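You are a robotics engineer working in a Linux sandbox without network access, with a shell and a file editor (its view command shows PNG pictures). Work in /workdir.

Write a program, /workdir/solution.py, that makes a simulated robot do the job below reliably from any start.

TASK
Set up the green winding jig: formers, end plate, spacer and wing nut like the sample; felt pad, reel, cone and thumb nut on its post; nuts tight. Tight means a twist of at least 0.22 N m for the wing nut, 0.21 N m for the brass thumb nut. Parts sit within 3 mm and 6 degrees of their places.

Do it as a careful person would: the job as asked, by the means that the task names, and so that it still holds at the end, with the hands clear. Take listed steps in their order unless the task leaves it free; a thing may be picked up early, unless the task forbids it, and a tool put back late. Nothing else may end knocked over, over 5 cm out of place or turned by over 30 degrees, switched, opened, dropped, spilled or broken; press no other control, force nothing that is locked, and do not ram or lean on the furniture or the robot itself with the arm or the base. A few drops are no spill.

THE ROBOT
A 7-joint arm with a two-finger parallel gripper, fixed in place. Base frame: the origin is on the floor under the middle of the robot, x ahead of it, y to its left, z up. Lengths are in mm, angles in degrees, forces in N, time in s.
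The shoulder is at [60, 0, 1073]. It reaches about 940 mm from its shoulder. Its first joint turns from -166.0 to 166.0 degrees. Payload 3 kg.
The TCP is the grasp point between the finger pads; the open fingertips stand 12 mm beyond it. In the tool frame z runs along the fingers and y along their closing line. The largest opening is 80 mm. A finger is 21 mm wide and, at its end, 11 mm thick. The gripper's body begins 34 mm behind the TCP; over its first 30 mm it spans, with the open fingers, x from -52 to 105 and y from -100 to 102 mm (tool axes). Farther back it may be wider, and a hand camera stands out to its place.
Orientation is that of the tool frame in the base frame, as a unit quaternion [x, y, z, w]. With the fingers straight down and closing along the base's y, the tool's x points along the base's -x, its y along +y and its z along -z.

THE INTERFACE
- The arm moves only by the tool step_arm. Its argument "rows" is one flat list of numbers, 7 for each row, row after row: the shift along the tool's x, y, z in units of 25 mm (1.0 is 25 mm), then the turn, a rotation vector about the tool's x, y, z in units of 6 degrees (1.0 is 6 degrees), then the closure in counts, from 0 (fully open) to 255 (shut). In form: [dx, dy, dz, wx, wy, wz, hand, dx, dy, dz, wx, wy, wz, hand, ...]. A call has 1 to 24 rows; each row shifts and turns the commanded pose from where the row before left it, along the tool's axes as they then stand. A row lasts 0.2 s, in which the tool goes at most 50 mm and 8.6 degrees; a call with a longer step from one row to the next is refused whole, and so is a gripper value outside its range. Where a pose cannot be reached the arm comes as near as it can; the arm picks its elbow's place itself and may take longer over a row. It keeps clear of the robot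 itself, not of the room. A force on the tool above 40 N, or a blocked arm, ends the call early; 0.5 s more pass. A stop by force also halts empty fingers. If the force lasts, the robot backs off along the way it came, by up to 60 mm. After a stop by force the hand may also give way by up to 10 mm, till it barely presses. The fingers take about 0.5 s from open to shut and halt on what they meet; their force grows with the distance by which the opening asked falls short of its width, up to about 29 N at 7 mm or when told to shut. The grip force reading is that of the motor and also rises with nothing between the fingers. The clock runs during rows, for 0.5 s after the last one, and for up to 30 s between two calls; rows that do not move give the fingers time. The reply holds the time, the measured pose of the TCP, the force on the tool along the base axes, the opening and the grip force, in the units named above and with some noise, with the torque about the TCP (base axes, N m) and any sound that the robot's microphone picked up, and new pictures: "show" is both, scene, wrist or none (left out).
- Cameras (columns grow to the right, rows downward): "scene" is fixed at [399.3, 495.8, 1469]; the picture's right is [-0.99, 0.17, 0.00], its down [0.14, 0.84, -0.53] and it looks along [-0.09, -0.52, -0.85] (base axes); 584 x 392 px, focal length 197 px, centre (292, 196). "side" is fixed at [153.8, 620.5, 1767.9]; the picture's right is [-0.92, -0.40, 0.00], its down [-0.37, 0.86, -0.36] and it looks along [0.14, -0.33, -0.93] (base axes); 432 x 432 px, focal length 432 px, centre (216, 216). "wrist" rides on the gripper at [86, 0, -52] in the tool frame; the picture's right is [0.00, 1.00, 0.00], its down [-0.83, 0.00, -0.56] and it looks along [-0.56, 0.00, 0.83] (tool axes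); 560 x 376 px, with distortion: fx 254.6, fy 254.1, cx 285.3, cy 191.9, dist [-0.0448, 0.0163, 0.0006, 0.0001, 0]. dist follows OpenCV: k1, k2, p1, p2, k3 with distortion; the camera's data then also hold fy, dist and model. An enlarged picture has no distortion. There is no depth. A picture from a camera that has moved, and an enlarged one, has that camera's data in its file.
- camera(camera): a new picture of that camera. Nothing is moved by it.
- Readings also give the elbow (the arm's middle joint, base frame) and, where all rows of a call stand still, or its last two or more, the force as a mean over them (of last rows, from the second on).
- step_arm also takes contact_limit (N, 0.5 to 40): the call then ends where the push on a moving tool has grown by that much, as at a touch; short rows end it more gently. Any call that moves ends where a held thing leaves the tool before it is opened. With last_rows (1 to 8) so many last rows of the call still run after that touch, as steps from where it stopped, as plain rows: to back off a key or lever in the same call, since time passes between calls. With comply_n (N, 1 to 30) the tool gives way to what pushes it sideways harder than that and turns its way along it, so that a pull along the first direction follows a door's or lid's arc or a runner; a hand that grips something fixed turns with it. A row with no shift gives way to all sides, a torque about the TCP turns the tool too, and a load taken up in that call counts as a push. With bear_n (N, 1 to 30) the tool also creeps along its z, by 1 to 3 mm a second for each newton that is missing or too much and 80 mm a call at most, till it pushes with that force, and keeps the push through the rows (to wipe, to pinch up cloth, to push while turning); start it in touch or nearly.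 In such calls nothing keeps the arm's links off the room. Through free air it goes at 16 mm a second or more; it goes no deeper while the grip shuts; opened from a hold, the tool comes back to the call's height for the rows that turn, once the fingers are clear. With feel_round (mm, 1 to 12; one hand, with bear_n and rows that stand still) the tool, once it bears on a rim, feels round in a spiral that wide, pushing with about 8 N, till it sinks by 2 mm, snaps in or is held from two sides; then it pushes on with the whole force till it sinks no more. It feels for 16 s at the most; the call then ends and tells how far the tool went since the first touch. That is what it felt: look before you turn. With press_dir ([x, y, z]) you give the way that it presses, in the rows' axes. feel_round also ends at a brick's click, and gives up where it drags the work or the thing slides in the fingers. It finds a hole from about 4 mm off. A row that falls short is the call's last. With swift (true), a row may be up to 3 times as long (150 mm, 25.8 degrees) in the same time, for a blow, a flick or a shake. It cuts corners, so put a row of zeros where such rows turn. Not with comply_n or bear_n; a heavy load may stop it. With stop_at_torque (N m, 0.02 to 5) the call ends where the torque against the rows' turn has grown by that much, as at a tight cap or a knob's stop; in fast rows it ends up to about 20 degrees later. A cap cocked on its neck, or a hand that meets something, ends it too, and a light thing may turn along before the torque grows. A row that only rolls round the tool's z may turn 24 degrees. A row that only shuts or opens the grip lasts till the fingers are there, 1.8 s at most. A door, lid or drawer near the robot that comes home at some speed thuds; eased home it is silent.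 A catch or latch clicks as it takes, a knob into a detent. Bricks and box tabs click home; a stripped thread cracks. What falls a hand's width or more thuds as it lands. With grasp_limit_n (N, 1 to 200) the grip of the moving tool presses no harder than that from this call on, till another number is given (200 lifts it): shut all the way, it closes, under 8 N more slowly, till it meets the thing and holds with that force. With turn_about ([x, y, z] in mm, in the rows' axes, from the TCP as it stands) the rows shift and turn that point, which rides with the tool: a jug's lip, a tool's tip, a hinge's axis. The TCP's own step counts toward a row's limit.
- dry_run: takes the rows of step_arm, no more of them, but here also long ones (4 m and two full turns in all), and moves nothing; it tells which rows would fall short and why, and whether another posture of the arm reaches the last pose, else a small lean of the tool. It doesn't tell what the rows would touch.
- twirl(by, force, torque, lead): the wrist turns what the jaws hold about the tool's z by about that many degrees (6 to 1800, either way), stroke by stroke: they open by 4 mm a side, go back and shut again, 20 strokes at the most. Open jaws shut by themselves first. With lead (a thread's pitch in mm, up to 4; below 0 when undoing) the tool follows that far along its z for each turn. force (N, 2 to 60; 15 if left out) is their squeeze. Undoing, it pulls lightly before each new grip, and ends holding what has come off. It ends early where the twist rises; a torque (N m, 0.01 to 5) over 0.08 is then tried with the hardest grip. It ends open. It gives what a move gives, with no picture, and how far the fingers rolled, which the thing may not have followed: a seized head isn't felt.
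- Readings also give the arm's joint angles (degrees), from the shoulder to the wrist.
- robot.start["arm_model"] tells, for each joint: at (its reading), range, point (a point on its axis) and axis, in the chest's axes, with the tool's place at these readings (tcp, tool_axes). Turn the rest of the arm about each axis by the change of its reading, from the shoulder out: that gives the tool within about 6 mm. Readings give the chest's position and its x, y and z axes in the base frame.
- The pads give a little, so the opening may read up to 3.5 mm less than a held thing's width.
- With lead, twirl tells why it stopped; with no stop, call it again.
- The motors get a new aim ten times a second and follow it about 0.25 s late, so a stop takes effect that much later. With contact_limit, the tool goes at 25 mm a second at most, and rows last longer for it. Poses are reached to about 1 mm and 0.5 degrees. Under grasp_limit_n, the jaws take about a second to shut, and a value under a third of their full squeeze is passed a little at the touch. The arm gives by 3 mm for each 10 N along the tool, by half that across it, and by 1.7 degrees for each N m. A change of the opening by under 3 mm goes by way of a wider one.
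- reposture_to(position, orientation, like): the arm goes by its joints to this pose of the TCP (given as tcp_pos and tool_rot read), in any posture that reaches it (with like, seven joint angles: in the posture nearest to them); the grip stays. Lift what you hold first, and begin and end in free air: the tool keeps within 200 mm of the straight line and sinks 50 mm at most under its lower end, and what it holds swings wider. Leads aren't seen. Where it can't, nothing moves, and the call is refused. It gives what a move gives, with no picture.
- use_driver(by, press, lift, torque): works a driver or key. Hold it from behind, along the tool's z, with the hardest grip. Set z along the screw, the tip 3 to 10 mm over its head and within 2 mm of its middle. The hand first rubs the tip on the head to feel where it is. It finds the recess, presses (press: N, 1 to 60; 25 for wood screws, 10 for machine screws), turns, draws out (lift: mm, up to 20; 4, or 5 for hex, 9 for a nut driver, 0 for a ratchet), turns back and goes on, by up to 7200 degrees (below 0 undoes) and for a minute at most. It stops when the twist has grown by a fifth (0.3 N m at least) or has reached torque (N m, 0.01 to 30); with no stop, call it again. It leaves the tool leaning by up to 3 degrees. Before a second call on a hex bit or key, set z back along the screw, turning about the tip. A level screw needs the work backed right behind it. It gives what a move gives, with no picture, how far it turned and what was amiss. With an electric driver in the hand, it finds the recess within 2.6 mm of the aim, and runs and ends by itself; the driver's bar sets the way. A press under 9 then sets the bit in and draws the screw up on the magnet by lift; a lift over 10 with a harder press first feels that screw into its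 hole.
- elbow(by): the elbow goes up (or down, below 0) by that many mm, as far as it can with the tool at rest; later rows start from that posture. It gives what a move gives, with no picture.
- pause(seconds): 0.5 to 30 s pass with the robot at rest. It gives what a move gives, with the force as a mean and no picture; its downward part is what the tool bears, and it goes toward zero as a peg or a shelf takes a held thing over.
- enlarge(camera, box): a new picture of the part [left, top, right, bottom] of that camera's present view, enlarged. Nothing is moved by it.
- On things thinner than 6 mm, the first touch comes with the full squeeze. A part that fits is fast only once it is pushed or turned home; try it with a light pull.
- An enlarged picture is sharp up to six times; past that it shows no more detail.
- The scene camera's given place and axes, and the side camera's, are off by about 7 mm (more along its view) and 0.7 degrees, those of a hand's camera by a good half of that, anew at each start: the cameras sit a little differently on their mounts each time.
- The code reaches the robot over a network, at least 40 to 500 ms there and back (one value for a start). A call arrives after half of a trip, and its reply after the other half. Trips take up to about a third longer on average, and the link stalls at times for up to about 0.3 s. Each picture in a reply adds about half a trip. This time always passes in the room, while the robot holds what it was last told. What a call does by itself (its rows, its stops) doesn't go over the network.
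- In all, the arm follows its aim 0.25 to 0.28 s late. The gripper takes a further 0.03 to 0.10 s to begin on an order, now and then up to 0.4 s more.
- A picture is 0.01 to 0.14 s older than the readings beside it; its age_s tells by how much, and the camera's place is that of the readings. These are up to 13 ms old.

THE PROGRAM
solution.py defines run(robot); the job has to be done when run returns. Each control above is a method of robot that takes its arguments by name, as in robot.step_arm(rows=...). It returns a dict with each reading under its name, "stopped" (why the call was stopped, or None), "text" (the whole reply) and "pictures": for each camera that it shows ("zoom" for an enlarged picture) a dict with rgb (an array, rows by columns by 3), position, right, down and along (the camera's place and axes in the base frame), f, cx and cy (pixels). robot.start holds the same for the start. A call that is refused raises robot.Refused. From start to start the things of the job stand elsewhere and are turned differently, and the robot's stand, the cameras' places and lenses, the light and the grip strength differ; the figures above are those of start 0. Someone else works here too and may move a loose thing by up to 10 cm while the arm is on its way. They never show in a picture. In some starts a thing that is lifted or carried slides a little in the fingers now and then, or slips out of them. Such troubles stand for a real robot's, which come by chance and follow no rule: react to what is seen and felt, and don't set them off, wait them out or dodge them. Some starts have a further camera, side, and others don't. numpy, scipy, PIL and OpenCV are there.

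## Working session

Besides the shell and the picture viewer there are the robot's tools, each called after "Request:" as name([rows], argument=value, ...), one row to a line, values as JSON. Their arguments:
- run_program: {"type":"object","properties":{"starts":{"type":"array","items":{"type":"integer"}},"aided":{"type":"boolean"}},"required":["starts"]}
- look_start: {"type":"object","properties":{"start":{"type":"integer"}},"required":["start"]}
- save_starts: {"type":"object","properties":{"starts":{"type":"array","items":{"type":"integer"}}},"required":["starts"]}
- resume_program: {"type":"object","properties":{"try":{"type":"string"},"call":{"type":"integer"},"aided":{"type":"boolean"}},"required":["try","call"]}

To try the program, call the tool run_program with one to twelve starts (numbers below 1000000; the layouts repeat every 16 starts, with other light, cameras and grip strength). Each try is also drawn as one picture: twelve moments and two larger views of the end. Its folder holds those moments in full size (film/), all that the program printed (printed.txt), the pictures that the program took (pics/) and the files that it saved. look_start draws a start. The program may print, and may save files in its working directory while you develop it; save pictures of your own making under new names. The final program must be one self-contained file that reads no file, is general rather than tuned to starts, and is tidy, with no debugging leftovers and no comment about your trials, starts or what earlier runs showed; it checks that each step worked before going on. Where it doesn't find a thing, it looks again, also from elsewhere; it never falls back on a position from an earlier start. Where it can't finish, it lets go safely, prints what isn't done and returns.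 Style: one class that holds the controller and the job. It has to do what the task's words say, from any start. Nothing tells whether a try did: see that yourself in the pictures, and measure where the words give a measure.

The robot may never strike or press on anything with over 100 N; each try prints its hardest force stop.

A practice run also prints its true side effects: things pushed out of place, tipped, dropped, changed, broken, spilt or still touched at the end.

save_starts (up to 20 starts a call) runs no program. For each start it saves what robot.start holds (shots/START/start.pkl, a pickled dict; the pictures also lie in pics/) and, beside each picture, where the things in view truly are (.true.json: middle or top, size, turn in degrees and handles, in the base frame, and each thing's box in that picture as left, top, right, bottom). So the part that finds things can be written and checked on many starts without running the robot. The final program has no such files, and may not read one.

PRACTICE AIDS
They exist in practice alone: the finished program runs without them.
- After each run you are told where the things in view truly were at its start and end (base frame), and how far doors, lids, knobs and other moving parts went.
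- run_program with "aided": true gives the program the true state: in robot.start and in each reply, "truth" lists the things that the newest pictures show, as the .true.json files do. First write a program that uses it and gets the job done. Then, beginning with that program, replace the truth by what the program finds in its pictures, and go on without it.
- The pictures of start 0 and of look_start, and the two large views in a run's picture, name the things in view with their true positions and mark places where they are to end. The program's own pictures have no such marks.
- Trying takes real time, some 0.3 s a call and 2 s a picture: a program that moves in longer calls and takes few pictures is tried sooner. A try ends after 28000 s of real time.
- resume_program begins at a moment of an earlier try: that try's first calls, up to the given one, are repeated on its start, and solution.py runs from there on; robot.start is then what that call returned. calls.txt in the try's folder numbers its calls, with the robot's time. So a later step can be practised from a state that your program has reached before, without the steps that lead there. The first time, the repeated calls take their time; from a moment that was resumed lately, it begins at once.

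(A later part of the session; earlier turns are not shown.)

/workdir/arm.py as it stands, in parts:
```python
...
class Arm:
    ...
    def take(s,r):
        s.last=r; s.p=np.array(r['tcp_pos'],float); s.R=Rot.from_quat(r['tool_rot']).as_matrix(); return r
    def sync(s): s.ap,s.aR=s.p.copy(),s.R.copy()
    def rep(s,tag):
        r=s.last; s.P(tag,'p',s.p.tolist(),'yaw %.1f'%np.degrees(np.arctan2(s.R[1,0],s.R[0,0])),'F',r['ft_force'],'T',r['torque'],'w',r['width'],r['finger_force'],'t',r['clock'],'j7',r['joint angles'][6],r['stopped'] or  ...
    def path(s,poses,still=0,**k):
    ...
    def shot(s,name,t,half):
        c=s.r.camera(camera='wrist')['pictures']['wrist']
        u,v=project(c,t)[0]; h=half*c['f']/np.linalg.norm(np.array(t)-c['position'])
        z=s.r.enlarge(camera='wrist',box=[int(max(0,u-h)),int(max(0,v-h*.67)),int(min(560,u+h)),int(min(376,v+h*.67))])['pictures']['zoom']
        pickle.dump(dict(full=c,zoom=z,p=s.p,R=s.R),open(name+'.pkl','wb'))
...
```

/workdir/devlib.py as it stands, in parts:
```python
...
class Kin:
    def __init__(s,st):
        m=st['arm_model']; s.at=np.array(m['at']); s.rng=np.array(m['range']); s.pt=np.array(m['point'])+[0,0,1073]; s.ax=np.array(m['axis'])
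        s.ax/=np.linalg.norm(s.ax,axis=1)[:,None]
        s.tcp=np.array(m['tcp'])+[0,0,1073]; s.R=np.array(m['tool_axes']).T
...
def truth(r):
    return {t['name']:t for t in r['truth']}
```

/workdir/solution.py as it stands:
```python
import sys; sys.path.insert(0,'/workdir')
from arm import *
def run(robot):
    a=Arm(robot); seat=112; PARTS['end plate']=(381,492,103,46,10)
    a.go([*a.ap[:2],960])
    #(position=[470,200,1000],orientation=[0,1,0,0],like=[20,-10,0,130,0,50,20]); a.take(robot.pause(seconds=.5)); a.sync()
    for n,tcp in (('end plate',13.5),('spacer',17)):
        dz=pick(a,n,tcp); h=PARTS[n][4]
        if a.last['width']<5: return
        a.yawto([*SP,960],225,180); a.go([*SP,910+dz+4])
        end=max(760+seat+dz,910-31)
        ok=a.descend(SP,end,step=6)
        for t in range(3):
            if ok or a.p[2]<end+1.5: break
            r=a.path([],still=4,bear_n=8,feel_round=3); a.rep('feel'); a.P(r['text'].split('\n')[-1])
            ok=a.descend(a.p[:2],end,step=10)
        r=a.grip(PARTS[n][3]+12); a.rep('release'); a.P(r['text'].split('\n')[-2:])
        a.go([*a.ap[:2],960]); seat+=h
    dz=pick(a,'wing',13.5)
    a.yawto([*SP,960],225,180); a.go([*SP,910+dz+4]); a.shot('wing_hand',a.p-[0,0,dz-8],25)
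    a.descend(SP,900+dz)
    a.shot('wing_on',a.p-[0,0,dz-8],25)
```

View /workdir/tmp/m.png

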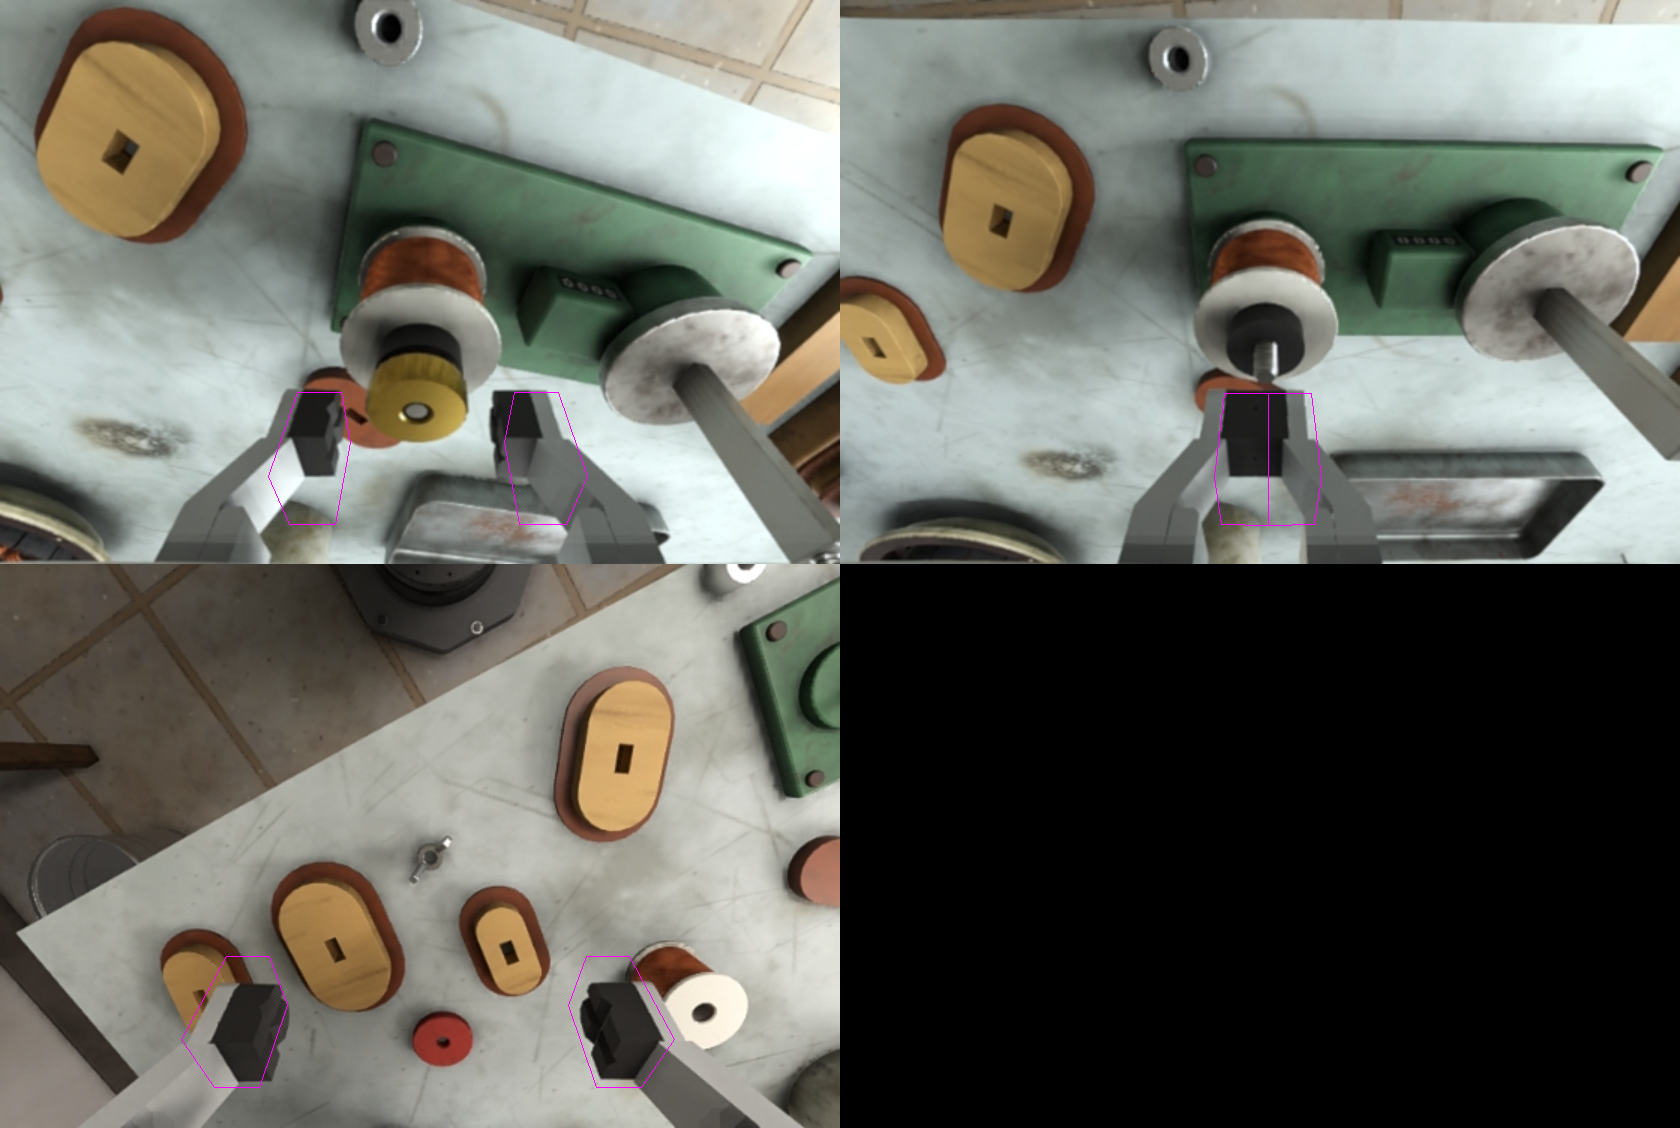

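```bash
mkdir -p /workdir/src; cd /workdir/src; cat > a_geometry.py <<'E'
"""Set up the green winding jig.

The hand camera finds the jig and the parts by fitting solid models to the edges in its pictures.
Lengths are in mm, angles in degrees, forces in N and twists in N m; poses are 4 x 4 matrices.
"""
from itertools import product
from types import SimpleNamespace as Record

import cv2
import numpy as np
from numpy.linalg import inv, norm
from scipy import fft, ndimage
from scipy.spatial.transform import Rotation

X, Y, Z = np.eye(3)


# ---------------------------------------------------------------- poses

def pose(position=(0, 0, 0), rotation=(0, 0, 0)):
    """The pose with this position and rotation vector."""
    matrix = np.eye(4)
    matrix[:3, :3] = cv2.Rodrigues(np.radians(np.asarray(rotation, float)))[0]
    matrix[:3, 3] = position
    return matrix


def spin(rotation):
    return pose(rotation=rotation)


def place_of(frame):
    return frame[:3, 3]


def rotation_of(frame):
    return np.degrees(Rotation.from_matrix(frame[:3, :3]).as_rotvec())


def yaw_of(frame):
    return np.degrees(np.arctan2(frame[1, 0], frame[0, 0]))


def moved(frame, points):
    return np.asarray(points, float) @ frame[:3, :3].T + frame[:3, 3]


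def unit(vectors):
    return vectors / (norm(vectors, axis=-1, keepdims=True) + 1e-12)


def angle(a, b):
    return np.degrees(np.arctan2(norm(np.cross(a, b)), np.dot(a, b)))


def wrapped(degrees, period=360):
    return (degrees + period / 2) % period - period / 2


def pointing_down(position, yaw, lean=0):
    """Tool pose with the fingers down and the camera toward yaw; a lean above 0 raises the camera."""
    return pose(position, yaw * Z) @ spin(180 * X) @ spin(lean * Y)


# ---------------------------------------------------------------- models

def oval(radius, z, half_length=None, centre=(0, 0)):
    """A level circle, or an oval with straight sides along x."""
    t = (np.arange(32) + .5) * np.pi / 16
    stretch = 0 if half_length is None else half_length - radius
    x, y = radius / np.cos(np.pi / 32) * np.array([np.cos(t), np.sin(t)])
    return np.column_stack([x + stretch * np.sign(x) + centre[0], y + centre[1], 0 * t + z])


def oblong(x0, x1, y0, y1, z):
    return np.array([[x0, y0, z], [x1, y0, z], [x1, y1, z], [x0, y1, z]], float)


def disc(radius, z0, z1, half_length=None, centre=(0, 0)):
    return oval(radius, z0, half_length, centre), oval(radius, z1, half_length, centre)


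def block(x0, x1, y0, y1, z0, z1):
    return oblong(x0, x1, y0, y1, z0), oblong(x0, x1, y0, y1, z1)


def model(solids, mouths=(), spacing=2.):
    """Edge samples and face planes of convex solids, each given by two rings of corners.

    A mouth is the rim of a hole, with the normal of the face that it lies in.
    """
    edges, planes = [], []
    for low, high in solids:
        middle = (low.mean(0) + high.mean(0)) / 2
        cap = unit(np.cross(low[1] - low[0], low[2] - low[1]))
        cap *= np.sign(cap @ (high[0] - low[0]))
        sides = unit(np.cross(np.roll(low, -1, 0) - low, high - low))
        sides *= np.sign(((low - middle) * sides).sum(1))[:, None]
        normals = np.vstack([sides, -cap, cap])
        planes.append((normals, (normals * np.vstack([low, low[0], high[0]])).sum(1)))
        for i in range(len(low)):
            edges += [(low[i - 1], low[i], sides[i - 1], -cap), (high[i - 1], high[i], sides[i - 1], cap),
                      (low[i], high[i], sides[i - 1], sides[i])]
    edges += [(rim[i - 1], rim[i], normal, normal) for rim, normal in mouths for i in range(len(rim))]
    samples = []
    for start, end, left, right in edges:
        count = int(np.ceil(norm(end - start) / spacing))
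        sharp = left is right or left @ right < .85
        samples += [[*start + (end - start) * (i + .5) / count, *(end - start) / count, *left, *right, sharp]
                    for i in range(count)]
    samples = np.array(samples)
    corners = np.vstack([np.vstack(solid) for solid in solids])
    middle = (corners.min(0) + corners.max(0)) / 2
    return Record(points=samples[:, :3], steps=samples[:, 3:6], left=samples[:, 6:9], right=samples[:, 9:12],
                  sharp=samples[:, 12] > 0, solids=solids, planes=planes, corners=corners, middle=middle,
                  radius=norm(corners - middle, axis=1).max(), height=corners[:, 2].max())


def hidden(shape, points, eye, slack=.25):
    """Which points the shape hides from the eye (all in the shape's frame)."""
    behind = np.zeros(len(points), bool)
    for normals, offsets in shape.planes:
        depth = offsets - slack - points @ normals.T
        rate = (eye - points) @ normals.T
        crossing = depth / np.where(np.abs(rate) < 1e-9, 1e-9, rate)
        enters = np.where(rate <= -1e-9, crossing, 0).max(1)
        leaves = np.where(rate > -1e-9, crossing, 1).min(1)
        behind |= np.maximum(enters, 0) < np.minimum(leaves, 1)
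    return behind


def outline(shape, frame, eye, screens=()):
    """The edge samples of a shape that show from the eye; screens are (shape, pose) in front of it."""
    own_eye = moved(inv(frame), eye)
    sight = own_eye - shape.points
    left, right = (sight * shape.left).sum(1) > 0, (sight * shape.right).sum(1) > 0
    shown = np.flatnonzero(np.where(shape.sharp, left | right, left != right))
    shown = shown[~hidden(shape, shape.points[shown], own_eye)]
    for screen, screen_frame in screens:
        into = inv(screen_frame)
        shown = shown[~hidden(screen, moved(into @ frame, shape.points[shown]), moved(into, eye))]
    return shape.points[shown], shape.steps[shown]


def hand_model(opening):
    """The fingers, body, camera and wrist, in the tool frame."""
    solids = [(oblong(-32, 32, -102, 102, -100), oblong(-25, 25, -102, 102, -34)), block(-52, -30, -17, 17, -90, -44),
              block(30, 106, -18, 18, -100, -46), block(-52, 52, -52, 52, -220, -100)]
    for side in (-1, 1):
        def section(inner, outer, z):
            return oblong(-10.5, 10.5, side * (opening / 2 + inner), side * (opening / 2 + outer), z)
        solids += [(section(0, 12, -4), section(0, 11, 12)), (section(6, 26, -22), section(5, 14, -4)),
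                   (section(6, 27, -34), section(6, 26, -22))]
    return model(solids, spacing=4)


def make_part(name, solids, hole, grip, width, face, colour, **more):
    """A part stands on z = 0. The pads take it at the height grip, across width; face is its top's height."""
    mouths = [(hole + face * Z, Z), (hole, -Z)]
    shape = model(solids, mouths, spacing=2.5 if width > 30 else 1.5)
    traits = dict(period=0, reversible=False, stack=shape.height, sink=0, lowest_tip=1.5)
    return Record(name=name, shape=shape, grip=grip, width=width, face=face, colour=colour, frame=None,
                  **{**traits, **more})


def make_parts():
    """The parts for the spindle and for the post, each from the bottom up."""
    slot = oblong(-8.35, 8.35, -4.35, 4.35, 0)
    wing = np.array([[5.3, 0, 8.5], [13.5, 0, 17.5], [17.6, 0, 16.3], [18.4, 0, 11], [11.5, 0, 3.5], [8, 0, 2.5]])
    wings = [(wing * [side, 1, 1] - 1.7 * Y, wing * [side, 1, 1] + 1.7 * Y) for side in (-1, 1)]
    sizes = {'largest': (38, 58), 'large': (34, 53), 'small': (30, 48), 'smallest': (26, 43)}
    spindle = [make_part(f'{size} former', [disc(r, 0, 2, length), disc(r - 10, 2, 15, length - 10)], slot,
                         9.5, 2 * r - 20, 15, 'wood', period=180, lowest_tip=4) for size, (r, length) in sizes.items()]
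    spindle += [
        make_part('end plate', [disc(23, 0, 10, 40)], slot, 5, 46, 10, 'brown', period=180, reversible=True),
        make_part('spacer', [disc(11, 0, 16)], oval(5.2, 0), 8, 22, 16, 'metal', reversible=True),
        make_part('wing nut', [disc(7.9, 0, 8.5), *wings], oval(4.7, 0), 4.5, 16, 8.5, 'metal', period=180)]
    post = [
        make_part('felt pad', [disc(22, 0, 8)], oval(4.5, 0), 4, 44, 8, 'red', reversible=True),
        make_part('reel', [disc(27, 0, 2.5), disc(23.7, 2.5, 41.5), disc(27, 41.5, 44)], oval(6.9, 0),
                  42.5, 54, 44, 'white', reversible=True),
        make_part('cone', [(oval(5.25, 0), oval(6.75, 6)), disc(14, 6, 16)], oval(4.9, 0),
                  11, 28, 16, 'black', sink=6, lowest_tip=7),
        make_part('thumb nut', [disc(8.5, 0, 5), disc(14.6, 5, 14.3)], oval(4.9, 0), 10, 30, 14.3, 'brass',
                  lowest_tip=5.5)]
    return spindle, post


SPINDLE_X, SPINDLE_SEAT, SPINDLE_TIP = 49.5, 52, 150
POST_X, POST_SEAT, POST_TIP = -70.5, 20, 94.5
JIG = model([block(-106.6, 106.6, -54.4, 54.4, 0, 12), block(-15, 25, -15, 15, 12, 36),
             disc(28, 12, 44.5, centre=(SPINDLE_X, 0)), disc(35.7, 44.5, SPINDLE_SEAT, centre=(SPINDLE_X, 0)),
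             block(SPINDLE_X - 3.75, SPINDLE_X + 3.75, -7.8, 7.8, SPINDLE_SEAT, 120.3),
             disc(3.8, 120.3, SPINDLE_TIP, centre=(SPINDLE_X, 0)),
             disc(23.8, 12, POST_SEAT, centre=(POST_X, 0)), disc(3.9, POST_SEAT, POST_TIP, centre=(POST_X, 0)),
             *[disc(5.2, 12, 14, centre=(x, y)) for x in (-97.4, 97.4) for y in (-44.9, 44.9)]], spacing=4)
USUAL_BENCH = 760
CAMERA = pose((86, 0, -52), -34.2 * Y) @ spin(90 * Z)
SHOULDER = np.array([60., 0, 1073])


E
cat > b_pictures.py <<'E'
# ---------------------------------------------------------------- pictures

def make_view(picture):
    """A picture free of distortion, with its camera's matrix and pose."""
    lens = np.array([[picture['f'], 0, picture['cx'] - .5],
                     [0, picture.get('fy') or picture['f'], picture['cy'] - .5], [0, 0, 1]])
    rgb = np.ascontiguousarray(picture['rgb'])
    if picture.get('dist') is not None:
        maps = cv2.initUndistortRectifyMap(lens, np.array(picture['dist'], float), None, lens, rgb.shape[1::-1],
                                           cv2.CV_32FC1)
        rgb = cv2.remap(rgb, *maps, cv2.INTER_CUBIC, borderMode=cv2.BORDER_REPLICATE)
    axes = Rotation.from_matrix(np.column_stack([picture['right'], picture['down'], picture['along']]))
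    frame = pose(picture['position'], np.degrees(axes.as_rotvec()))
    rgb = rgb.astype(np.float32)
    return Record(rgb=rgb, tone=cv2.GaussianBlur(16 * np.sqrt(rgb + 8), (0, 0), .7), lens=lens, frame=frame,
                  clear=np.ones(rgb.shape[:2], np.float32))


def pixels(lens, camera, points):
    rays = moved(inv(camera), points) @ lens.T
    return rays[..., :2] / np.maximum(rays[..., 2:], 1)


def sample(image, spots):
    spots = np.asarray(spots, np.float32)
    return cv2.remap(image, spots.reshape(len(spots), -1, 2), None, cv2.INTER_LINEAR).reshape(
        spots.shape[:-1] + image.shape[2:])


def make_grid(frame, size, cell):
    """A level grid of (columns, rows) cells centred on the frame; matrix takes a cell to the base frame."""
    corner = pose((-(size[0] // 2) * cell, -(size[1] // 2) * cell, 0))
    return Record(matrix=frame @ corner @ np.diag([cell, cell, 1, 1]), size=tuple(size), cell=cell)


def cells(grid, points):
    return moved(inv(grid.matrix), points)[..., :2]


def rectify(view, image, grid, height=0):
    """One of the view's images laid onto the grid's plane, raised by height; 0 where it doesn't show."""
    homography = view.lens @ (inv(view.frame) @ grid.matrix @ pose(height * Z))[:3, [0, 1, 3]]
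    flat = cv2.warpPerspective(image, homography, grid.size, flags=cv2.INTER_LINEAR | cv2.WARP_INVERSE_MAP)
    rows, columns = np.ogrid[:grid.size[1], :grid.size[0]]
    flat[homography[2] @ np.array([columns, rows, 1], object) <= 0] = 0
    return flat


def edge_field(view, grid, height=0):
    """Edges on the grid as complex numbers with twice the gradient's angle, and where the view shows the grid."""
    shrink = grid.cell * view.lens[0, 0] / norm(place_of(view.frame) - moved(grid.matrix, (*np.divide(grid.size, 2), 0)))
    tone = cv2.GaussianBlur(view.tone, (0, 0), .5 * shrink) if shrink > 1.5 else view.tone
    flat = rectify(view, tone, grid, height)
    shown = cv2.erode(rectify(view, view.clear, grid, height), np.ones((3, 3))) > .99
    gradient = cv2.Sobel(flat, -1, 1, 0, scale=.125) + 1j * cv2.Sobel(flat, -1, 0, 1, scale=.125)
    field = (gradient ** 2).sum(2)
    return shown * field / (np.abs(field) + 25), shown


def edge_stamp(grid, points, steps):
    """The edge field that these samples (in cells) would make."""
    stamp = np.zeros(grid.size[::-1], np.complex64)
    along = steps @ [1, 1j]
    values = -along ** 2 / (np.abs(along) + 1e-9)
    low = np.floor(points).astype(int)
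    for corner in product((0, 1), repeat=2):
        share = np.prod(1 - np.abs(points - low - corner), axis=1)
        np.add.at(stamp, tuple(((low + corner) % grid.size).T[::-1]), share * values)
    return stamp


def sweep(shape, views, guesses, reach, rises=(0,), cell=1., screens=(), keep=1):
    """Slide each guessed pose by up to reach, and up by each of rises; give those that meet the most edges."""
    centre = np.mean([moved(guess, shape.middle) for guess in guesses], axis=0)
    size = fft.next_fast_len(int(2 * (1.4 * shape.radius + 1.5 * reach) / cell))
    grid = make_grid(pose(centre), (size, size), cell)
    eyes = [place_of(view.frame) for view in views]
    waves = 2j * np.pi * fft.fftfreq(size)
    spectra = []
    for view, eye in zip(views, eyes):
        drifts = np.outer(rises, (centre - eye)[:2] / (eye - centre)[2]) / cell
        phases = np.exp(waves * drifts[:, 0, None, None] + waves[:, None] * drifts[:, 1, None, None])
        spectra.append((fft.fft2(edge_field(view, grid)[0]) * phases).astype(np.complex64))
    slides = np.arange(-int(reach / cell), int(reach / cell) + 1)
    found = []
    for guess in guesses:
        total = 0
        for eye, spectrum in zip(eyes, spectra):
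            points, steps = outline(shape, guess, eye, screens)
            rays = moved(guess, [points, points + steps]) - eye
            starts, ends = cells(grid, eye + rays * (centre - eye)[2] / rays[..., 2:])
            stamp = edge_stamp(grid, starts, ends - starts)
            total = total + spectrum * np.conj(fft.fft2(stamp))
        scores = fft.ifft2(total).real[:, slides[:, None], slides]
        rise, row, column = np.unravel_index(scores.argmax(), scores.shape)
        found.append((scores.max(), pose((slides[column] * cell, slides[row] * cell, rises[rise])) @ guess))
    return [frame for _, frame in sorted(found, key=lambda entry: -entry[0])[:keep]]


def match_edges(shape, frame, view, camera, span, screens):
    """For the edge samples in sight, the nearest edge in the picture within span across them."""
    points, steps = outline(shape, frame, place_of(camera), screens)
    spots = pixels(view.lens, camera, moved(frame, points))
    if len(points):
        shown = sample(view.clear, spots) > .99
        points, steps, spots = points[shown], steps[shown], spots[shown]
    if not len(points):
        return None
    scale = view.lens[0, 0] / norm(moved(frame, shape.middle) - place_of(camera))
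    along = pixels(view.lens, camera, moved(frame, points + steps)) - spots
    lengths, along = norm(along, axis=1) / scale, unit(along)
    across = along[:, ::-1] * [1, -1]
    reach, stride = max(span * scale, 2), max(scale / 8, .5)
    offsets = stride * np.arange(-int(reach / stride) - 2, int(reach / stride) + 3)
    lines = spots[:, None] + offsets[:, None] * across[:, None]
    profile = sum(sample(view.tone, lines + 3 * stride * k * along[:, None]) for k in (-1, 0, 1)) / 3
    slope = norm(profile[:, 2:] - profile[:, :-2], axis=2)
    before, here, after = slope[:, :-2], slope[:, 1:-1], slope[:, 2:]
    merit = ((here > before) & (here >= after)) * np.sqrt(here) * np.exp(-(offsets[2:-2] / reach) ** 2)
    best = np.arange(len(points)), merit.argmax(1)
    bend = np.minimum(before[best] - 2 * here[best] + after[best], -1e-6)
    offset = offsets[2:-2][best[1]] + stride * np.clip((before[best] - after[best]) / (2 * bend), -1, 1)
    strength = (merit[best] > 0) * np.clip((here[best] - 1.5) / 4, 0, 1)
    return Record(view=view, points=points, targets=spots + offset[:, None] * across, across=across / scale,
                  misses=offset / scale, lengths=lengths, strength=strength, blur=max(.4, .9 / scale))


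LEVEL = (30, 30, .01, .01, .01, 30)
FREE = (10, 10, 10, 30, 30, 30)


def fit(shape, frame, views, freedom, spans=(2.5, 1.5, .8, .8), screens=(), mount_freedom=None):
    """Fit a pose to the edges in the views, and with mount_freedom the camera's mount too.

    freedom is the room to shift along the base's axes and to turn about them. support is the share of
    the outline that lies on edges, evidence the length of it less a part of the rest.
    """
    centre = moved(frame, shape.middle)
    room = np.array([*freedom, *(mount_freedom or ())], float)
    change = np.zeros(len(room))

    def unpack(values):
        mount = pose(values[6:9], values[9:]) if mount_freedom else np.eye(4)
        return pose(centre + values[:3], values[3:6]) @ pose(-centre) @ frame, mount

    def misses(values):
        fitted, mount = unpack(values)
        return np.concatenate([((pixels(m.view.lens, m.view.frame @ mount, moved(fitted, m.points)) - m.targets)
                                * m.across).sum(1) for m in matches])

    for span in spans:
        fitted, mount = unpack(change)
        matches = [match_edges(shape, fitted, view, view.frame @ mount, span, screens) for view in views]
        matches = [m for m in matches if m]
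        if not matches:
            return Record(frame=frame, mount=np.eye(4), support=0., evidence=0.)
        trust = np.concatenate([m.lengths * m.strength / m.blur ** 2 for m in matches])
        blur = np.concatenate([np.full(len(m.points), m.blur) for m in matches])
        now = misses(change)
        slopes = np.column_stack([(misses(change + .01 * nudge) - now) / .01 for nudge in np.eye(len(room))])
        step = 0 * change
        for _ in range(4):
            weights = trust / (1 + ((now + slopes @ step) / np.maximum(span / 3, blur / 2)) ** 2)
            step = -np.linalg.solve(slopes.T * weights @ slopes + np.diag(room ** -2),
                                    slopes.T * weights @ now + change * room ** -2)
        change = change + step
    lengths = np.concatenate([m.lengths for m in matches])
    agreement = np.concatenate([m.strength for m in matches]) * np.exp(-(misses(change) / blur) ** 2 / 2)
    fitted, mount = unpack(change)
    return Record(frame=fitted, mount=mount, support=lengths @ agreement / lengths.sum(),
                  evidence=lengths @ (agreement - .35) / len(views))


def spot_jig(view):
    """The rough pose, up to half a turn, of a green patch of the jig's size within the arm's reach; or None."""
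    grid = make_grid(pose((SHOULDER[0], 0, USUAL_BENCH + 12)), (640, 640), 3)
    red, green, blue = np.moveaxis(rectify(view, view.rgb / np.median(view.rgb, (0, 1)) ** .5, grid), 2, 0)
    mask = (green > 1.2 * red + .1) & (green > 1.08 * blue + .1)
    mask = cv2.morphologyEx(cv2.morphologyEx(mask.astype(np.uint8), cv2.MORPH_OPEN, np.ones((3, 3))),
                            cv2.MORPH_CLOSE, np.ones((9, 9)))
    best, least = None, 110
    for contour in cv2.findContours(mask, cv2.RETR_EXTERNAL, cv2.CHAIN_APPROX_SIMPLE)[0]:
        centre, sides, yaw = cv2.minAreaRect(contour)
        misfit = norm(np.sort(sides) * grid.cell - (109, 213))
        position = moved(grid.matrix, (*centre, -12))
        if misfit < least and 250 < norm((position - SHOULDER)[:2]) < 880:
            best, least = pose(position, (yaw + 90 * (sides[0] < sides[1])) * Z), misfit
    return best


E
cat > ../tmp/a.py <<'E'
import pickle,sys
exec(open('/workdir/src/a_geometry.py').read()+open('/workdir/src/b_pictures.py').read())
print(CAMERA.round(3))
for k in range(16):
    st=pickle.load(open(f'/workdir/shots/{k}/start.pkl','rb'))
    out=[]
    for n,p in st['pictures'].items():
        j=spot_jig(make_view(p)); out.append((n,None if j is None else (place_of(j)[:2].round().tolist(),round(yaw_of(j)%180))))
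    print(k,out)
E
cd ..; OMP_NUM_THREADS=1 python3 tmp/a.py
```

```text
[[  0.     -0.827  -0.562  86.   ]
 [  1.      0.      0.      0.   ]
 [  0.     -0.562   0.827 -52.   ]
 [  0.      0.      0.      1.   ]]
0 [('scene', ([211.0, 553.0], 135)), ('wrist', None), ('side', ([202.0, 573.0], 135))]
1 [('scene', ([404.0, 353.0], 135)), ('wrist', ([410.0, 363.0], 135)), ('side', ([405.0, 353.0], 135))]
2 [('scene', ([686.0, 66.0], 90)), ('wrist', ([690.0, 60.0], 90)), ('side', ([681.0, 56.0], 90))]
3 [('scene', ([439.0, 431.0], 135)), ('wrist', ([442.0, 456.0], 136)), ('side', ([451.0, 463.0], 135))]
4 [('scene', ([60.0, 557.0], 135)), ('wrist', None), ('side', ([76.0, 548.0], 135))]
5 [('scene', ([293.0, 400.0], 135)), ('wrist', None), ('side', ([305.0, 381.0], 135))]
6 [('scene', ([302.0, 461.0], 135)), ('wrist', ([322.0, 437.0], 134)), ('side', None)]
7 [('scene', ([487.0, -352.0], 45)), ('wrist', ([496.0, -333.0], 44)), ('side', ([473.0, -367.0], 45))]
8 [('scene', ([369.0, 474.0], 135)), ('wrist', ([394.0, 443.0], 135)), ('side', None)]
9 [('scene', ([490.0, 421.0], 135)), ('wrist', ([472.0, 428.0], 135)), ('side', ([491.0, 400.0], 135))]
10 [('scene', ([398.0, 500.0], 135)), ('wrist', ([367.0, 529.0], 135)), ('side', ([379.0, 529.0], 136))]
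11 [('scene', ([140.0, 498.0], 135)), ('wrist', ([117.0, 492.0], 135)), ('side', ([117.0, 490.0], 135))]
12 [('scene', ([54.0, 591.0], 0)), ('wrist', None), ('side', ([54.0, 579.0], 0))]
13 [('scene', ([307.0, 389.0], 136)), ('wrist', ([304.0, 391.0], 135)), ('side', ([296.0, 392.0], 135))]
14 [('scene', ([521.0, -381.0], 46)), ('wrist', ([531.0, -370.0], 44)), ('side', ([533.0, -390.0], 46))]
15 [('scene', ([639.0, 129.0], 90)), ('wrist', ([633.0, 106.0], 90)), ('side', ([642.0, 94.0], 90))]
```

```bash
cd /workdir/src; cat > c_arm.py <<'E'
class JigSetup:
    """The arm's controller and the job."""

    def __init__(self, robot):
        self.robot = robot
        self.chain = Record(**{key: np.array(value, float) for key, value in robot.start['arm_model'].items()})
        self.chest = np.array(robot.start['chest position'], float)
        self.read(robot.start)
        self.home = self.tool
        self.closure = 0
        self.mount = np.eye(4)
        self.jig = None
        self.bench = USUAL_BENCH
        self.spindle_parts, self.post_parts = make_parts()
        self.parts = self.spindle_parts + self.post_parts

    # ------------------------------------------------------------ the arm

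    def read(self, reply):
        """Take in a reply; tell why its call was stopped, if it was."""
        self.reply = reply
        self.tool = pose(reply['tcp_pos'], np.degrees(Rotation.from_quat(reply['tool_rot']).as_rotvec()))
        self.joints = np.array(reply['joint angles'], float)
        self.opening = reply['width']
        return reply['stopped']

    def forward(self, joints):
        """The tool's pose at these joint angles, and its rate of change with each."""
        frame, points, axes = pose(self.chest), [], []
        for point, axis, change in zip(self.chain.point, unit(self.chain.axis), joints - self.chain.at):
            points.append(moved(frame, point))
            axes.append(frame[:3, :3] @ axis)
            frame = frame @ pose(point, axis * change) @ pose(-point)
        tool = pose(self.chain.tcp)
        tool[:3, :3] = self.chain.tool_axes.T
        tool = frame @ tool
        return tool, np.hstack([np.radians(np.cross(axes, place_of(tool) - points)), 4 * np.array(axes)]).T

    def posture(self, target, spare=20):
        """Joint angles with the elbow up that reach the target with the wrist spare from its stops; or None."""
        outward = place_of(target) - SHOULDER
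        bearing = np.degrees(np.arctan2(outward[1], outward[0]))
        joints = np.array([bearing, 25, 0, 100, 0, 55, bearing + 180 - yaw_of(target)])
        low, high = self.chain.range.T
        for _ in range(25):
            tool, rates = self.forward(joints)
            error = np.append(place_of(target) - place_of(tool), 4 * rotation_of(target @ inv(tool)))
            if norm(error) < 1:
                joints[6] = wrapped(joints[6] - (low[6] + high[6]) / 2) + (low[6] + high[6]) / 2
                return joints if low[6] + spare < joints[6] < high[6] - spare else None
            rates[:, 2] *= .3
            step = rates.T @ np.linalg.solve(rates @ rates.T + .1 * np.eye(6), error) * [1, 1, .3, 1, 1, 1, 1]
            joints += step * min(1, 25 / np.abs(step).max())
            joints[:6] = np.clip(joints[:6], low[:6] + [3, 3, 3, 30, 3, 5], high[:6] - 3)
        return None

    def row(self, shift=(0, 0, 0), turn=(0, 0, 0)):
        return [*np.divide(shift, 25), *np.divide(turn, 6), self.closure]

    def send(self, rows, **options):
        """Run rows; tell why they were stopped, if they were."""
        for first in range(0, len(rows), 24):
            values = [float(value) for row in rows[first:first + 24] for value in row]
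            if self.read(self.robot.step_arm(rows=values, show='none', **options)):
                break
        return self.reply['stopped']

    def follow(self, waypoints, pace=45, turn_pace=8, **options):
        """Go through the poses in straight lines, by at most pace and turn_pace a row."""
        rows, here = [], self.tool
        for there in waypoints:
            change = inv(here) @ there
            shift, turn = place_of(change), rotation_of(change)
            count = int(max(norm(shift) / pace, norm(turn) / turn_pace)) + 1
            rows += [self.row(moved(spin(-turn * i / count), shift / count), turn / count) for i in range(count)]
            here = there
        return self.send(rows, **options)

    def settle(self, target, tolerance=.6):
        """In free air, take out what is left between the tool and the target."""
        for _ in range(4):
            if norm(place_of(target) - place_of(self.tool)) < tolerance and norm(
                    rotation_of(inv(self.tool) @ target)) < .6 * tolerance:
                break
            self.follow([target], pace=10, turn_pace=3)

    def swing(self, target, joints):
        """Go to the target by the joints, which also puts the elbow up again."""
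        orientation = Rotation.from_matrix(target[:3, :3]).as_quat()
        try:
            return not self.read(self.robot.reposture_to(
                position=place_of(target).tolist(), orientation=orientation.tolist(), like=joints.tolist()))
        except self.robot.Refused:
            return False

    def set_jaws(self, opening):
        self.closure = int(np.clip(round((80 - opening) / 80 * 255), 0, 255))
        self.send([self.row()])

    # ------------------------------------------------------------ taking pictures

    def picture(self, centre=None, span=None):
        """The hand camera's view, or an enlarged one that shows span to each side of a point."""
        if centre is None:
            reply = self.robot.camera(camera='wrist')
        else:
            whole = self.robot.start['pictures']['wrist']
            camera, limits = self.tool @ CAMERA @ self.mount, np.array(whole['rgb'].shape[1::-1])
            spot = pixels(np.array([[whole['f'], 0, whole['cx']], [0, whole['f'], whole['cy']], Z]), camera, centre)
            half = np.minimum(np.maximum(span * whole['f'] / norm(centre - place_of(camera)), 31) * np.array([1.3, 1]),
                              limits / 2)
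            spot = np.clip(spot, half, limits - half)
            reply = self.robot.enlarge(camera='wrist', box=[int(side) for side in (*spot - half, *spot + half)])
        view = make_view(next(iter(reply['pictures'].values())))
        hand = view.frame @ inv(CAMERA) if centre is None else self.tool
        view.frame = view.frame @ self.mount
        slack = 6 if np.allclose(self.mount, np.eye(4)) else 1
        for solid in hand_model(self.opening).solids[4:]:
            corners = np.vstack(solid)[:, None] + slack * np.array(list(product((-1, 1), repeat=3)))
            spots = pixels(view.lens, view.frame, moved(hand, corners.reshape(-1, 3)))
            cv2.fillConvexPoly(view.clear, cv2.convexHull(spots.astype(np.int32)), 0)
        return view

    @staticmethod
    def sighting(point, distance, yaw, lean):
        """The tool pose from which the camera has the point at this distance, well clear of the fingers."""
        tool = pointing_down((0, 0, 0), yaw, lean)
        return pose(point - moved(tool, place_of(CAMERA) + distance * moved(spin(-20 * Y), Z))) @ tool

    def view_from_above(self, spots, height):
        """Whole pictures straight down onto each of the spots, or as near to them as the arm gets."""
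        views, visited = [], []
        for spot in spots:
            outward = (spot - SHOULDER)[:2]
            spot = np.append(SHOULDER[:2] + unit(outward) * np.clip(norm(outward), 340, 760), self.bench)
            target = self.sighting(spot, height, np.degrees(np.arctan2(outward[1], outward[0])) - 90, 20)
            joints = self.posture(target)
            if all(norm(spot - other) > 100 for other in visited) and joints is not None and self.swing(target, joints):
                visited.append(spot)
                views.append(self.picture())
        return views

    # ------------------------------------------------------------ finding the jig

    def rough_jig_poses(self):
        """Places where the jig may be: from the first pictures, then from a look round with the hand camera."""
        for picture in self.robot.start['pictures'].values():
            yield spot_jig(make_view(picture))
        for bearing in (0, 50, 100, -50, -100):
            for view in self.view_from_above([SHOULDER + moved(spin(bearing * Z), 450 * X)], 520):
                yield spot_jig(view)

    def find_jig(self):
        """Find the jig, and measure the bench's height and the hand camera's mount on it."""
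        for rough in self.rough_jig_poses():
            views = [] if rough is None else self.view_from_above([place_of(rough)], 380)
            rough = spot_jig(views[0]) if views else None
            if rough is not None:
                guesses = [rough @ spin((half + turn) * Z) for half in (0, 180) for turn in range(-6, 7, 2)]
                found = fit(JIG, sweep(JIG, views, guesses, 30, cell=2)[0], views, (30, 30, 30, 3, 3, 30), (5, 3, 2))
                if found.support > .3 and self.calibrate(pose(place_of(found.frame), yaw_of(found.frame) * Z), views):
                    return True
        return False

    def calibrate(self, jig, views):
        """Look at the jig from all round, and fit its pose and the camera's mount together."""
        middle, outward = moved(jig, (0, 0, 50)), place_of(jig) - SHOULDER
        bearing = np.degrees(np.arctan2(outward[1], outward[0]))
        stations = [(-90, -15), (-5, 0), (-5, 45), (-180, 0), (100, -10), (100, 45)]
        for turn, lean in stations:
            target = self.sighting(middle, 290, bearing + turn, lean)
            target[2, 3] = max(target[2, 3], jig[2, 3] + 240)
            joints = self.posture(target, spare=8)
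            if joints is not None and self.swing(target, joints):
                views.append(self.picture(middle, 105))
        found = fit(JIG, jig, views, (30, 30, 10, .01, .01, 10), (9, 7, 5, 4, 3, 2, 1.5, 1, 1),
                    mount_freedom=(4, 4, 4, .6, .6, .6))
        if found.support < .35 or len(views) < 4:
            return False
        self.jig, self.mount, self.bench = found.frame, found.mount, found.frame[2, 3]
        return True

E
cat > d_tmp.py <<'E'
    def run(self):
        if not self.find_jig(): print('no jig'); return
        spots = [moved(self.jig, (x, y, 0)) for i, x in enumerate(np.linspace(280, -600, 6)) for y in (130, -50, -230)[::(-1) ** i]]
        self.survey_views = self.view_from_above(spots, 330)
        keep('survey', dict(views=self.survey_views, jig=self.jig, mount=self.mount))


def run(robot):
    JigSetup(robot).run()
E
cat > z_dev.py <<'E'


# ======== development wrapper
import pickle as _pickle, time as _time, functools as _ft, traceback as _tb
_log = open('log.txt', 'w'); _t0 = _time.time(); _depth = [0]
def note(*a): print('  ' * _depth[0], *a, file=_log, flush=True)
def _slim(o):
    if isinstance(o, Record) and hasattr(o, 'tone'):
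        return dict(VIEW=1, rgb=np.clip(o.rgb + .5, 0, 255).astype(np.uint8), lens=o.lens, frame=o.frame, clear=(o.clear > .5))
    if isinstance(o, dict): return {k: _slim(v) for k, v in o.items()}
    if isinstance(o, (list, tuple)): return [_slim(v) for v in o]
    return o
def keep(name, o): _pickle.dump(_slim(o), open(name + '.pkl', 'wb'))
def _f(o):
    if isinstance(o, np.ndarray) and o.shape == (4, 4):
        return '<%.1f %.1f %.1f y%.1f t%.1f>' % (*o[:3, 3], yaw_of(o), min(angle(o[:3, 2], Z), angle(o[:3, 2], -Z)) if o[2, 2] < -.5 else angle(o[:3, 2], Z))
    if isinstance(o, np.ndarray): return str(o.round(1).tolist()) if o.size < 9 else 'array'
    if isinstance(o, Record):
        if hasattr(o, 'name'): return o.name
        if hasattr(o, 'tone'): return 'view%s' % getattr(o, 'n', '')
        if hasattr(o, 'planes'): return 'shape'
        return '{' + ' '.join(k + '=' + _f(v) for k, v in vars(o).items()) + '}'
    if isinstance(o, (list, tuple)): return '[' + ' '.join(_f(v) for v in o[:7]) + (' ..%d]' % len(o) if len(o) > 7 else ']')
    if isinstance(o, (float, np.floating)): return '%.2f' % o
    return str(o)[:60]
class _Spy:
    def __init__(s, r): s._r = r; s.start = r.start; s.Refused = r.Refused; s.truth = {}; s.n = 0
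    def __getattr__(s, n):
        def call(**k):
            s.n += 1
            try: r = getattr(s._r, n)(**k)
            except s.Refused as e: note('#', n, 'REFUSED', e); raise
            for t in r.get('truth', []): s.truth[t['name']] = t
            if n not in ('camera', 'enlarge'):
                q = pose(r['tcp_pos'], np.degrees(Rotation.from_quat(r['tool_rot']).as_rotvec()))
                note('#%d' % s.n, n[:4], len(k.get('rows', [])) // 7, {a: b for a, b in k.items() if a not in ('rows', 'show', 'like', 'position', 'orientation')} or '', 't%.0f' % r['clock'], _f(q), 'F', r['ft_force'], 'Tz', r['torque'][2], 'w', r['width'], r['finger_force'],
                     'q', np.round(r['joint angles']).astype(int).tolist(), (r['stopped'] or '')[:70], r.get('sound', ''))
            return r
        return call
def _trace(fn, skip):
    @_ft.wraps(fn)
    def g(*a, **k):
        note('>', fn.__name__, ' '.join(_f(x) for x in a[skip:]), ' '.join(n + '=' + _f(v) for n, v in k.items())); _depth[0] += 1; t = _time.process_time()
        try: r = fn(*a, **k)
        finally: _depth[0] -= 1
        note('<', fn.__name__, _f(r), 'cpu %.1f real %.0f' % (_time.process_time() - t, _time.time() - _t0)); return r
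    return g
def _result(fn):
    def g(*a, **k):
        r = fn(*a, **k); note('=', fn.__name__, _f(a[2]) if fn.__name__ == 'fit' else '', _f(r)); return r
    return g
fit = _result(fit); sweep = _result(sweep); spot_jig = _result(spot_jig)
_QUIET = 'read forward posture row send follow settle swing set_jaws picture sighting rough_jig_poses __init__'.split()
_QUIET += globals().get('_MORE_QUIET', [])
for _n, _fn in list(vars(JigSetup).items()):
    if callable(_fn) and _n not in _QUIET and not isinstance(_fn, staticmethod): setattr(JigSetup, _n, _trace(_fn, 1))
_picture = JigSetup.picture; _count = [0]
def _pic(self, *a, **k):
    v = _picture(self, *a, **k); _count[0] += 1; v.n = _count[0]
    keep('v%03d' % v.n, dict(view=v, tool=self.tool, opening=self.opening, truth=dict(self.robot.truth), mount=self.mount)); return v
JigSetup.picture = _pic
def run(robot):
    job = JigSetup(_Spy(robot))
    try: job.run()
    except Exception: note(_tb.format_exc()); print(_tb.format_exc()[-600:])
    note('END real %.0f cpu %.0f' % (_time.time() - _t0, _time.process_time()))
E
cd ..; cat src/a_geometry.py src/b_pictures.py src/c_arm.py src/d_tmp.py src/z_dev.py > solution.py
```

```text
(no output)
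```

Request:
run_program(starts=[13,2], aided=true)

```text
start 13: the program ran to its end; ended at 59 s after 48 calls; force stops 0; side effects: none; picture: runs/021_start13/film.png
truly, at the start (base frame, mm): largest former middle [599.0, 107.0, 767.0], turned -51.0 degrees; large former middle [429.0, 237.0, 767.0], turned 104.0 degrees; small former middle [665.0, 29.0, 767.0], turned -58.0 degrees; smallest former middle [566.0, 217.0, 767.0], turned -50.0 degrees; end plate middle [448.0, 420.0, 765.0], turned 9.0 degrees; aluminium spacer middle [315.0, 256.0, 768.0], turned 38.0 degrees; red felt pad middle [652.0, 199.0, 764.0], turned -45.0 degrees; copper reel middle [556.0, 334.0, 782.0], turned -138.0 degrees; black cone middle [350.0, 527.0, 768.0], turned 57.0 degrees; wing nut middle [522.0, 148.0, 768.0], turned 157.0 degrees; brass thumb nut middle [91.0, 525.0, 767.0], turned 105.0 degrees; cone holder middle [191.0, 502.0, 768.0], turned 45.0 degrees; sample former set middle [159.0, 605.0, 823.0], turned -45.0 degrees
truly, at the end (base frame, mm): largest former middle [599.0, 107.0, 767.0], turned -51.0 degrees; large former middle [429.0, 237.0, 767.0], turned 104.0 degrees; small former middle [665.0, 29.0, 767.0], turned -58.0 degrees; smallest former middle [566.0, 217.0, 767.0], turned -50.0 degrees; end plate middle [448.0, 420.0, 765.0], turned 9.0 degrees; aluminium spacer middle [315.0, 256.0, 768.0], turned 38.0 degrees; red felt pad middle [652.0, 199.0, 764.0], turned -45.0 degrees; copper reel middle [556.0, 334.0, 782.0], turned -138.0 degrees; black cone middle [350.0, 527.0, 768.0], turned 57.0 degrees; wing nut middle [522.0, 148.0, 768.0], turned 157.0 degrees; brass thumb nut middle [91.0, 525.0, 767.0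], turned 105.0 degrees; oil can middle [810.0, 187.0, 853.0], turned 155.0 degrees

start 2: the program ran to its end; ended at 51 s after 38 calls; force stops 0; side effects: none; picture: runs/021_start2/film.png
truly, at the start (base frame, mm): largest former middle [701.0, -307.0, 767.0], turned -93.0 degrees; large former middle [825.0, -70.0, 767.0], turned -59.0 degrees; small former middle [692.0, -468.0, 767.0], turned 180.0 degrees; smallest former middle [689.0, -166.0, 767.0], turned 83.0 degrees; end plate middle [807.0, 101.0, 765.0], turned -162.0 degrees; aluminium spacer middle [697.0, -98.0, 768.0], turned 125.0 degrees; red felt pad middle [773.0, -495.0, 764.0], turned -141.0 degrees; copper reel middle [792.0, -415.0, 782.0], turned -82.0 degrees; black cone middle [844.0, 62.0, 773.0], turned 53.0 degrees; wing nut middle [799.0, -221.0, 768.0], turned 49.0 degrees; brass thumb nut middle [768.0, 186.0, 767.0], turned -114.0 degrees
truly, at the end (base frame, mm): largest former middle [701.0, -307.0, 767.0], turned -93.0 degrees; large former middle [825.0, -70.0, 767.0], turned -59.0 degrees; small former middle [692.0, -468.0, 767.0], turned 180.0 degrees; smallest former middle [689.0, -166.0, 767.0], turned 83.0 degrees; end plate middle [807.0, 101.0, 765.0], turned -162.0 degrees; aluminium spacer middle [697.0, -98.0, 768.0], turned 125.0 degrees; red felt pad middle [773.0, -495.0, 764.0], turned -141.0 degrees; copper reel middle [792.0, -415.0, 782.0], turned -82.0 degrees; black cone middle [844.0, 62.0, 773.0], turned 53.0 degrees; wing nut middle [799.0, -221.0, 768.0], turned 49.0 degrees; brass thumb nut middle [768.0, 186.0, 767.0], turned -114.0 degrees; oil can middle [905.0, -440.0, 853.0], turned 110.0 degrees
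```

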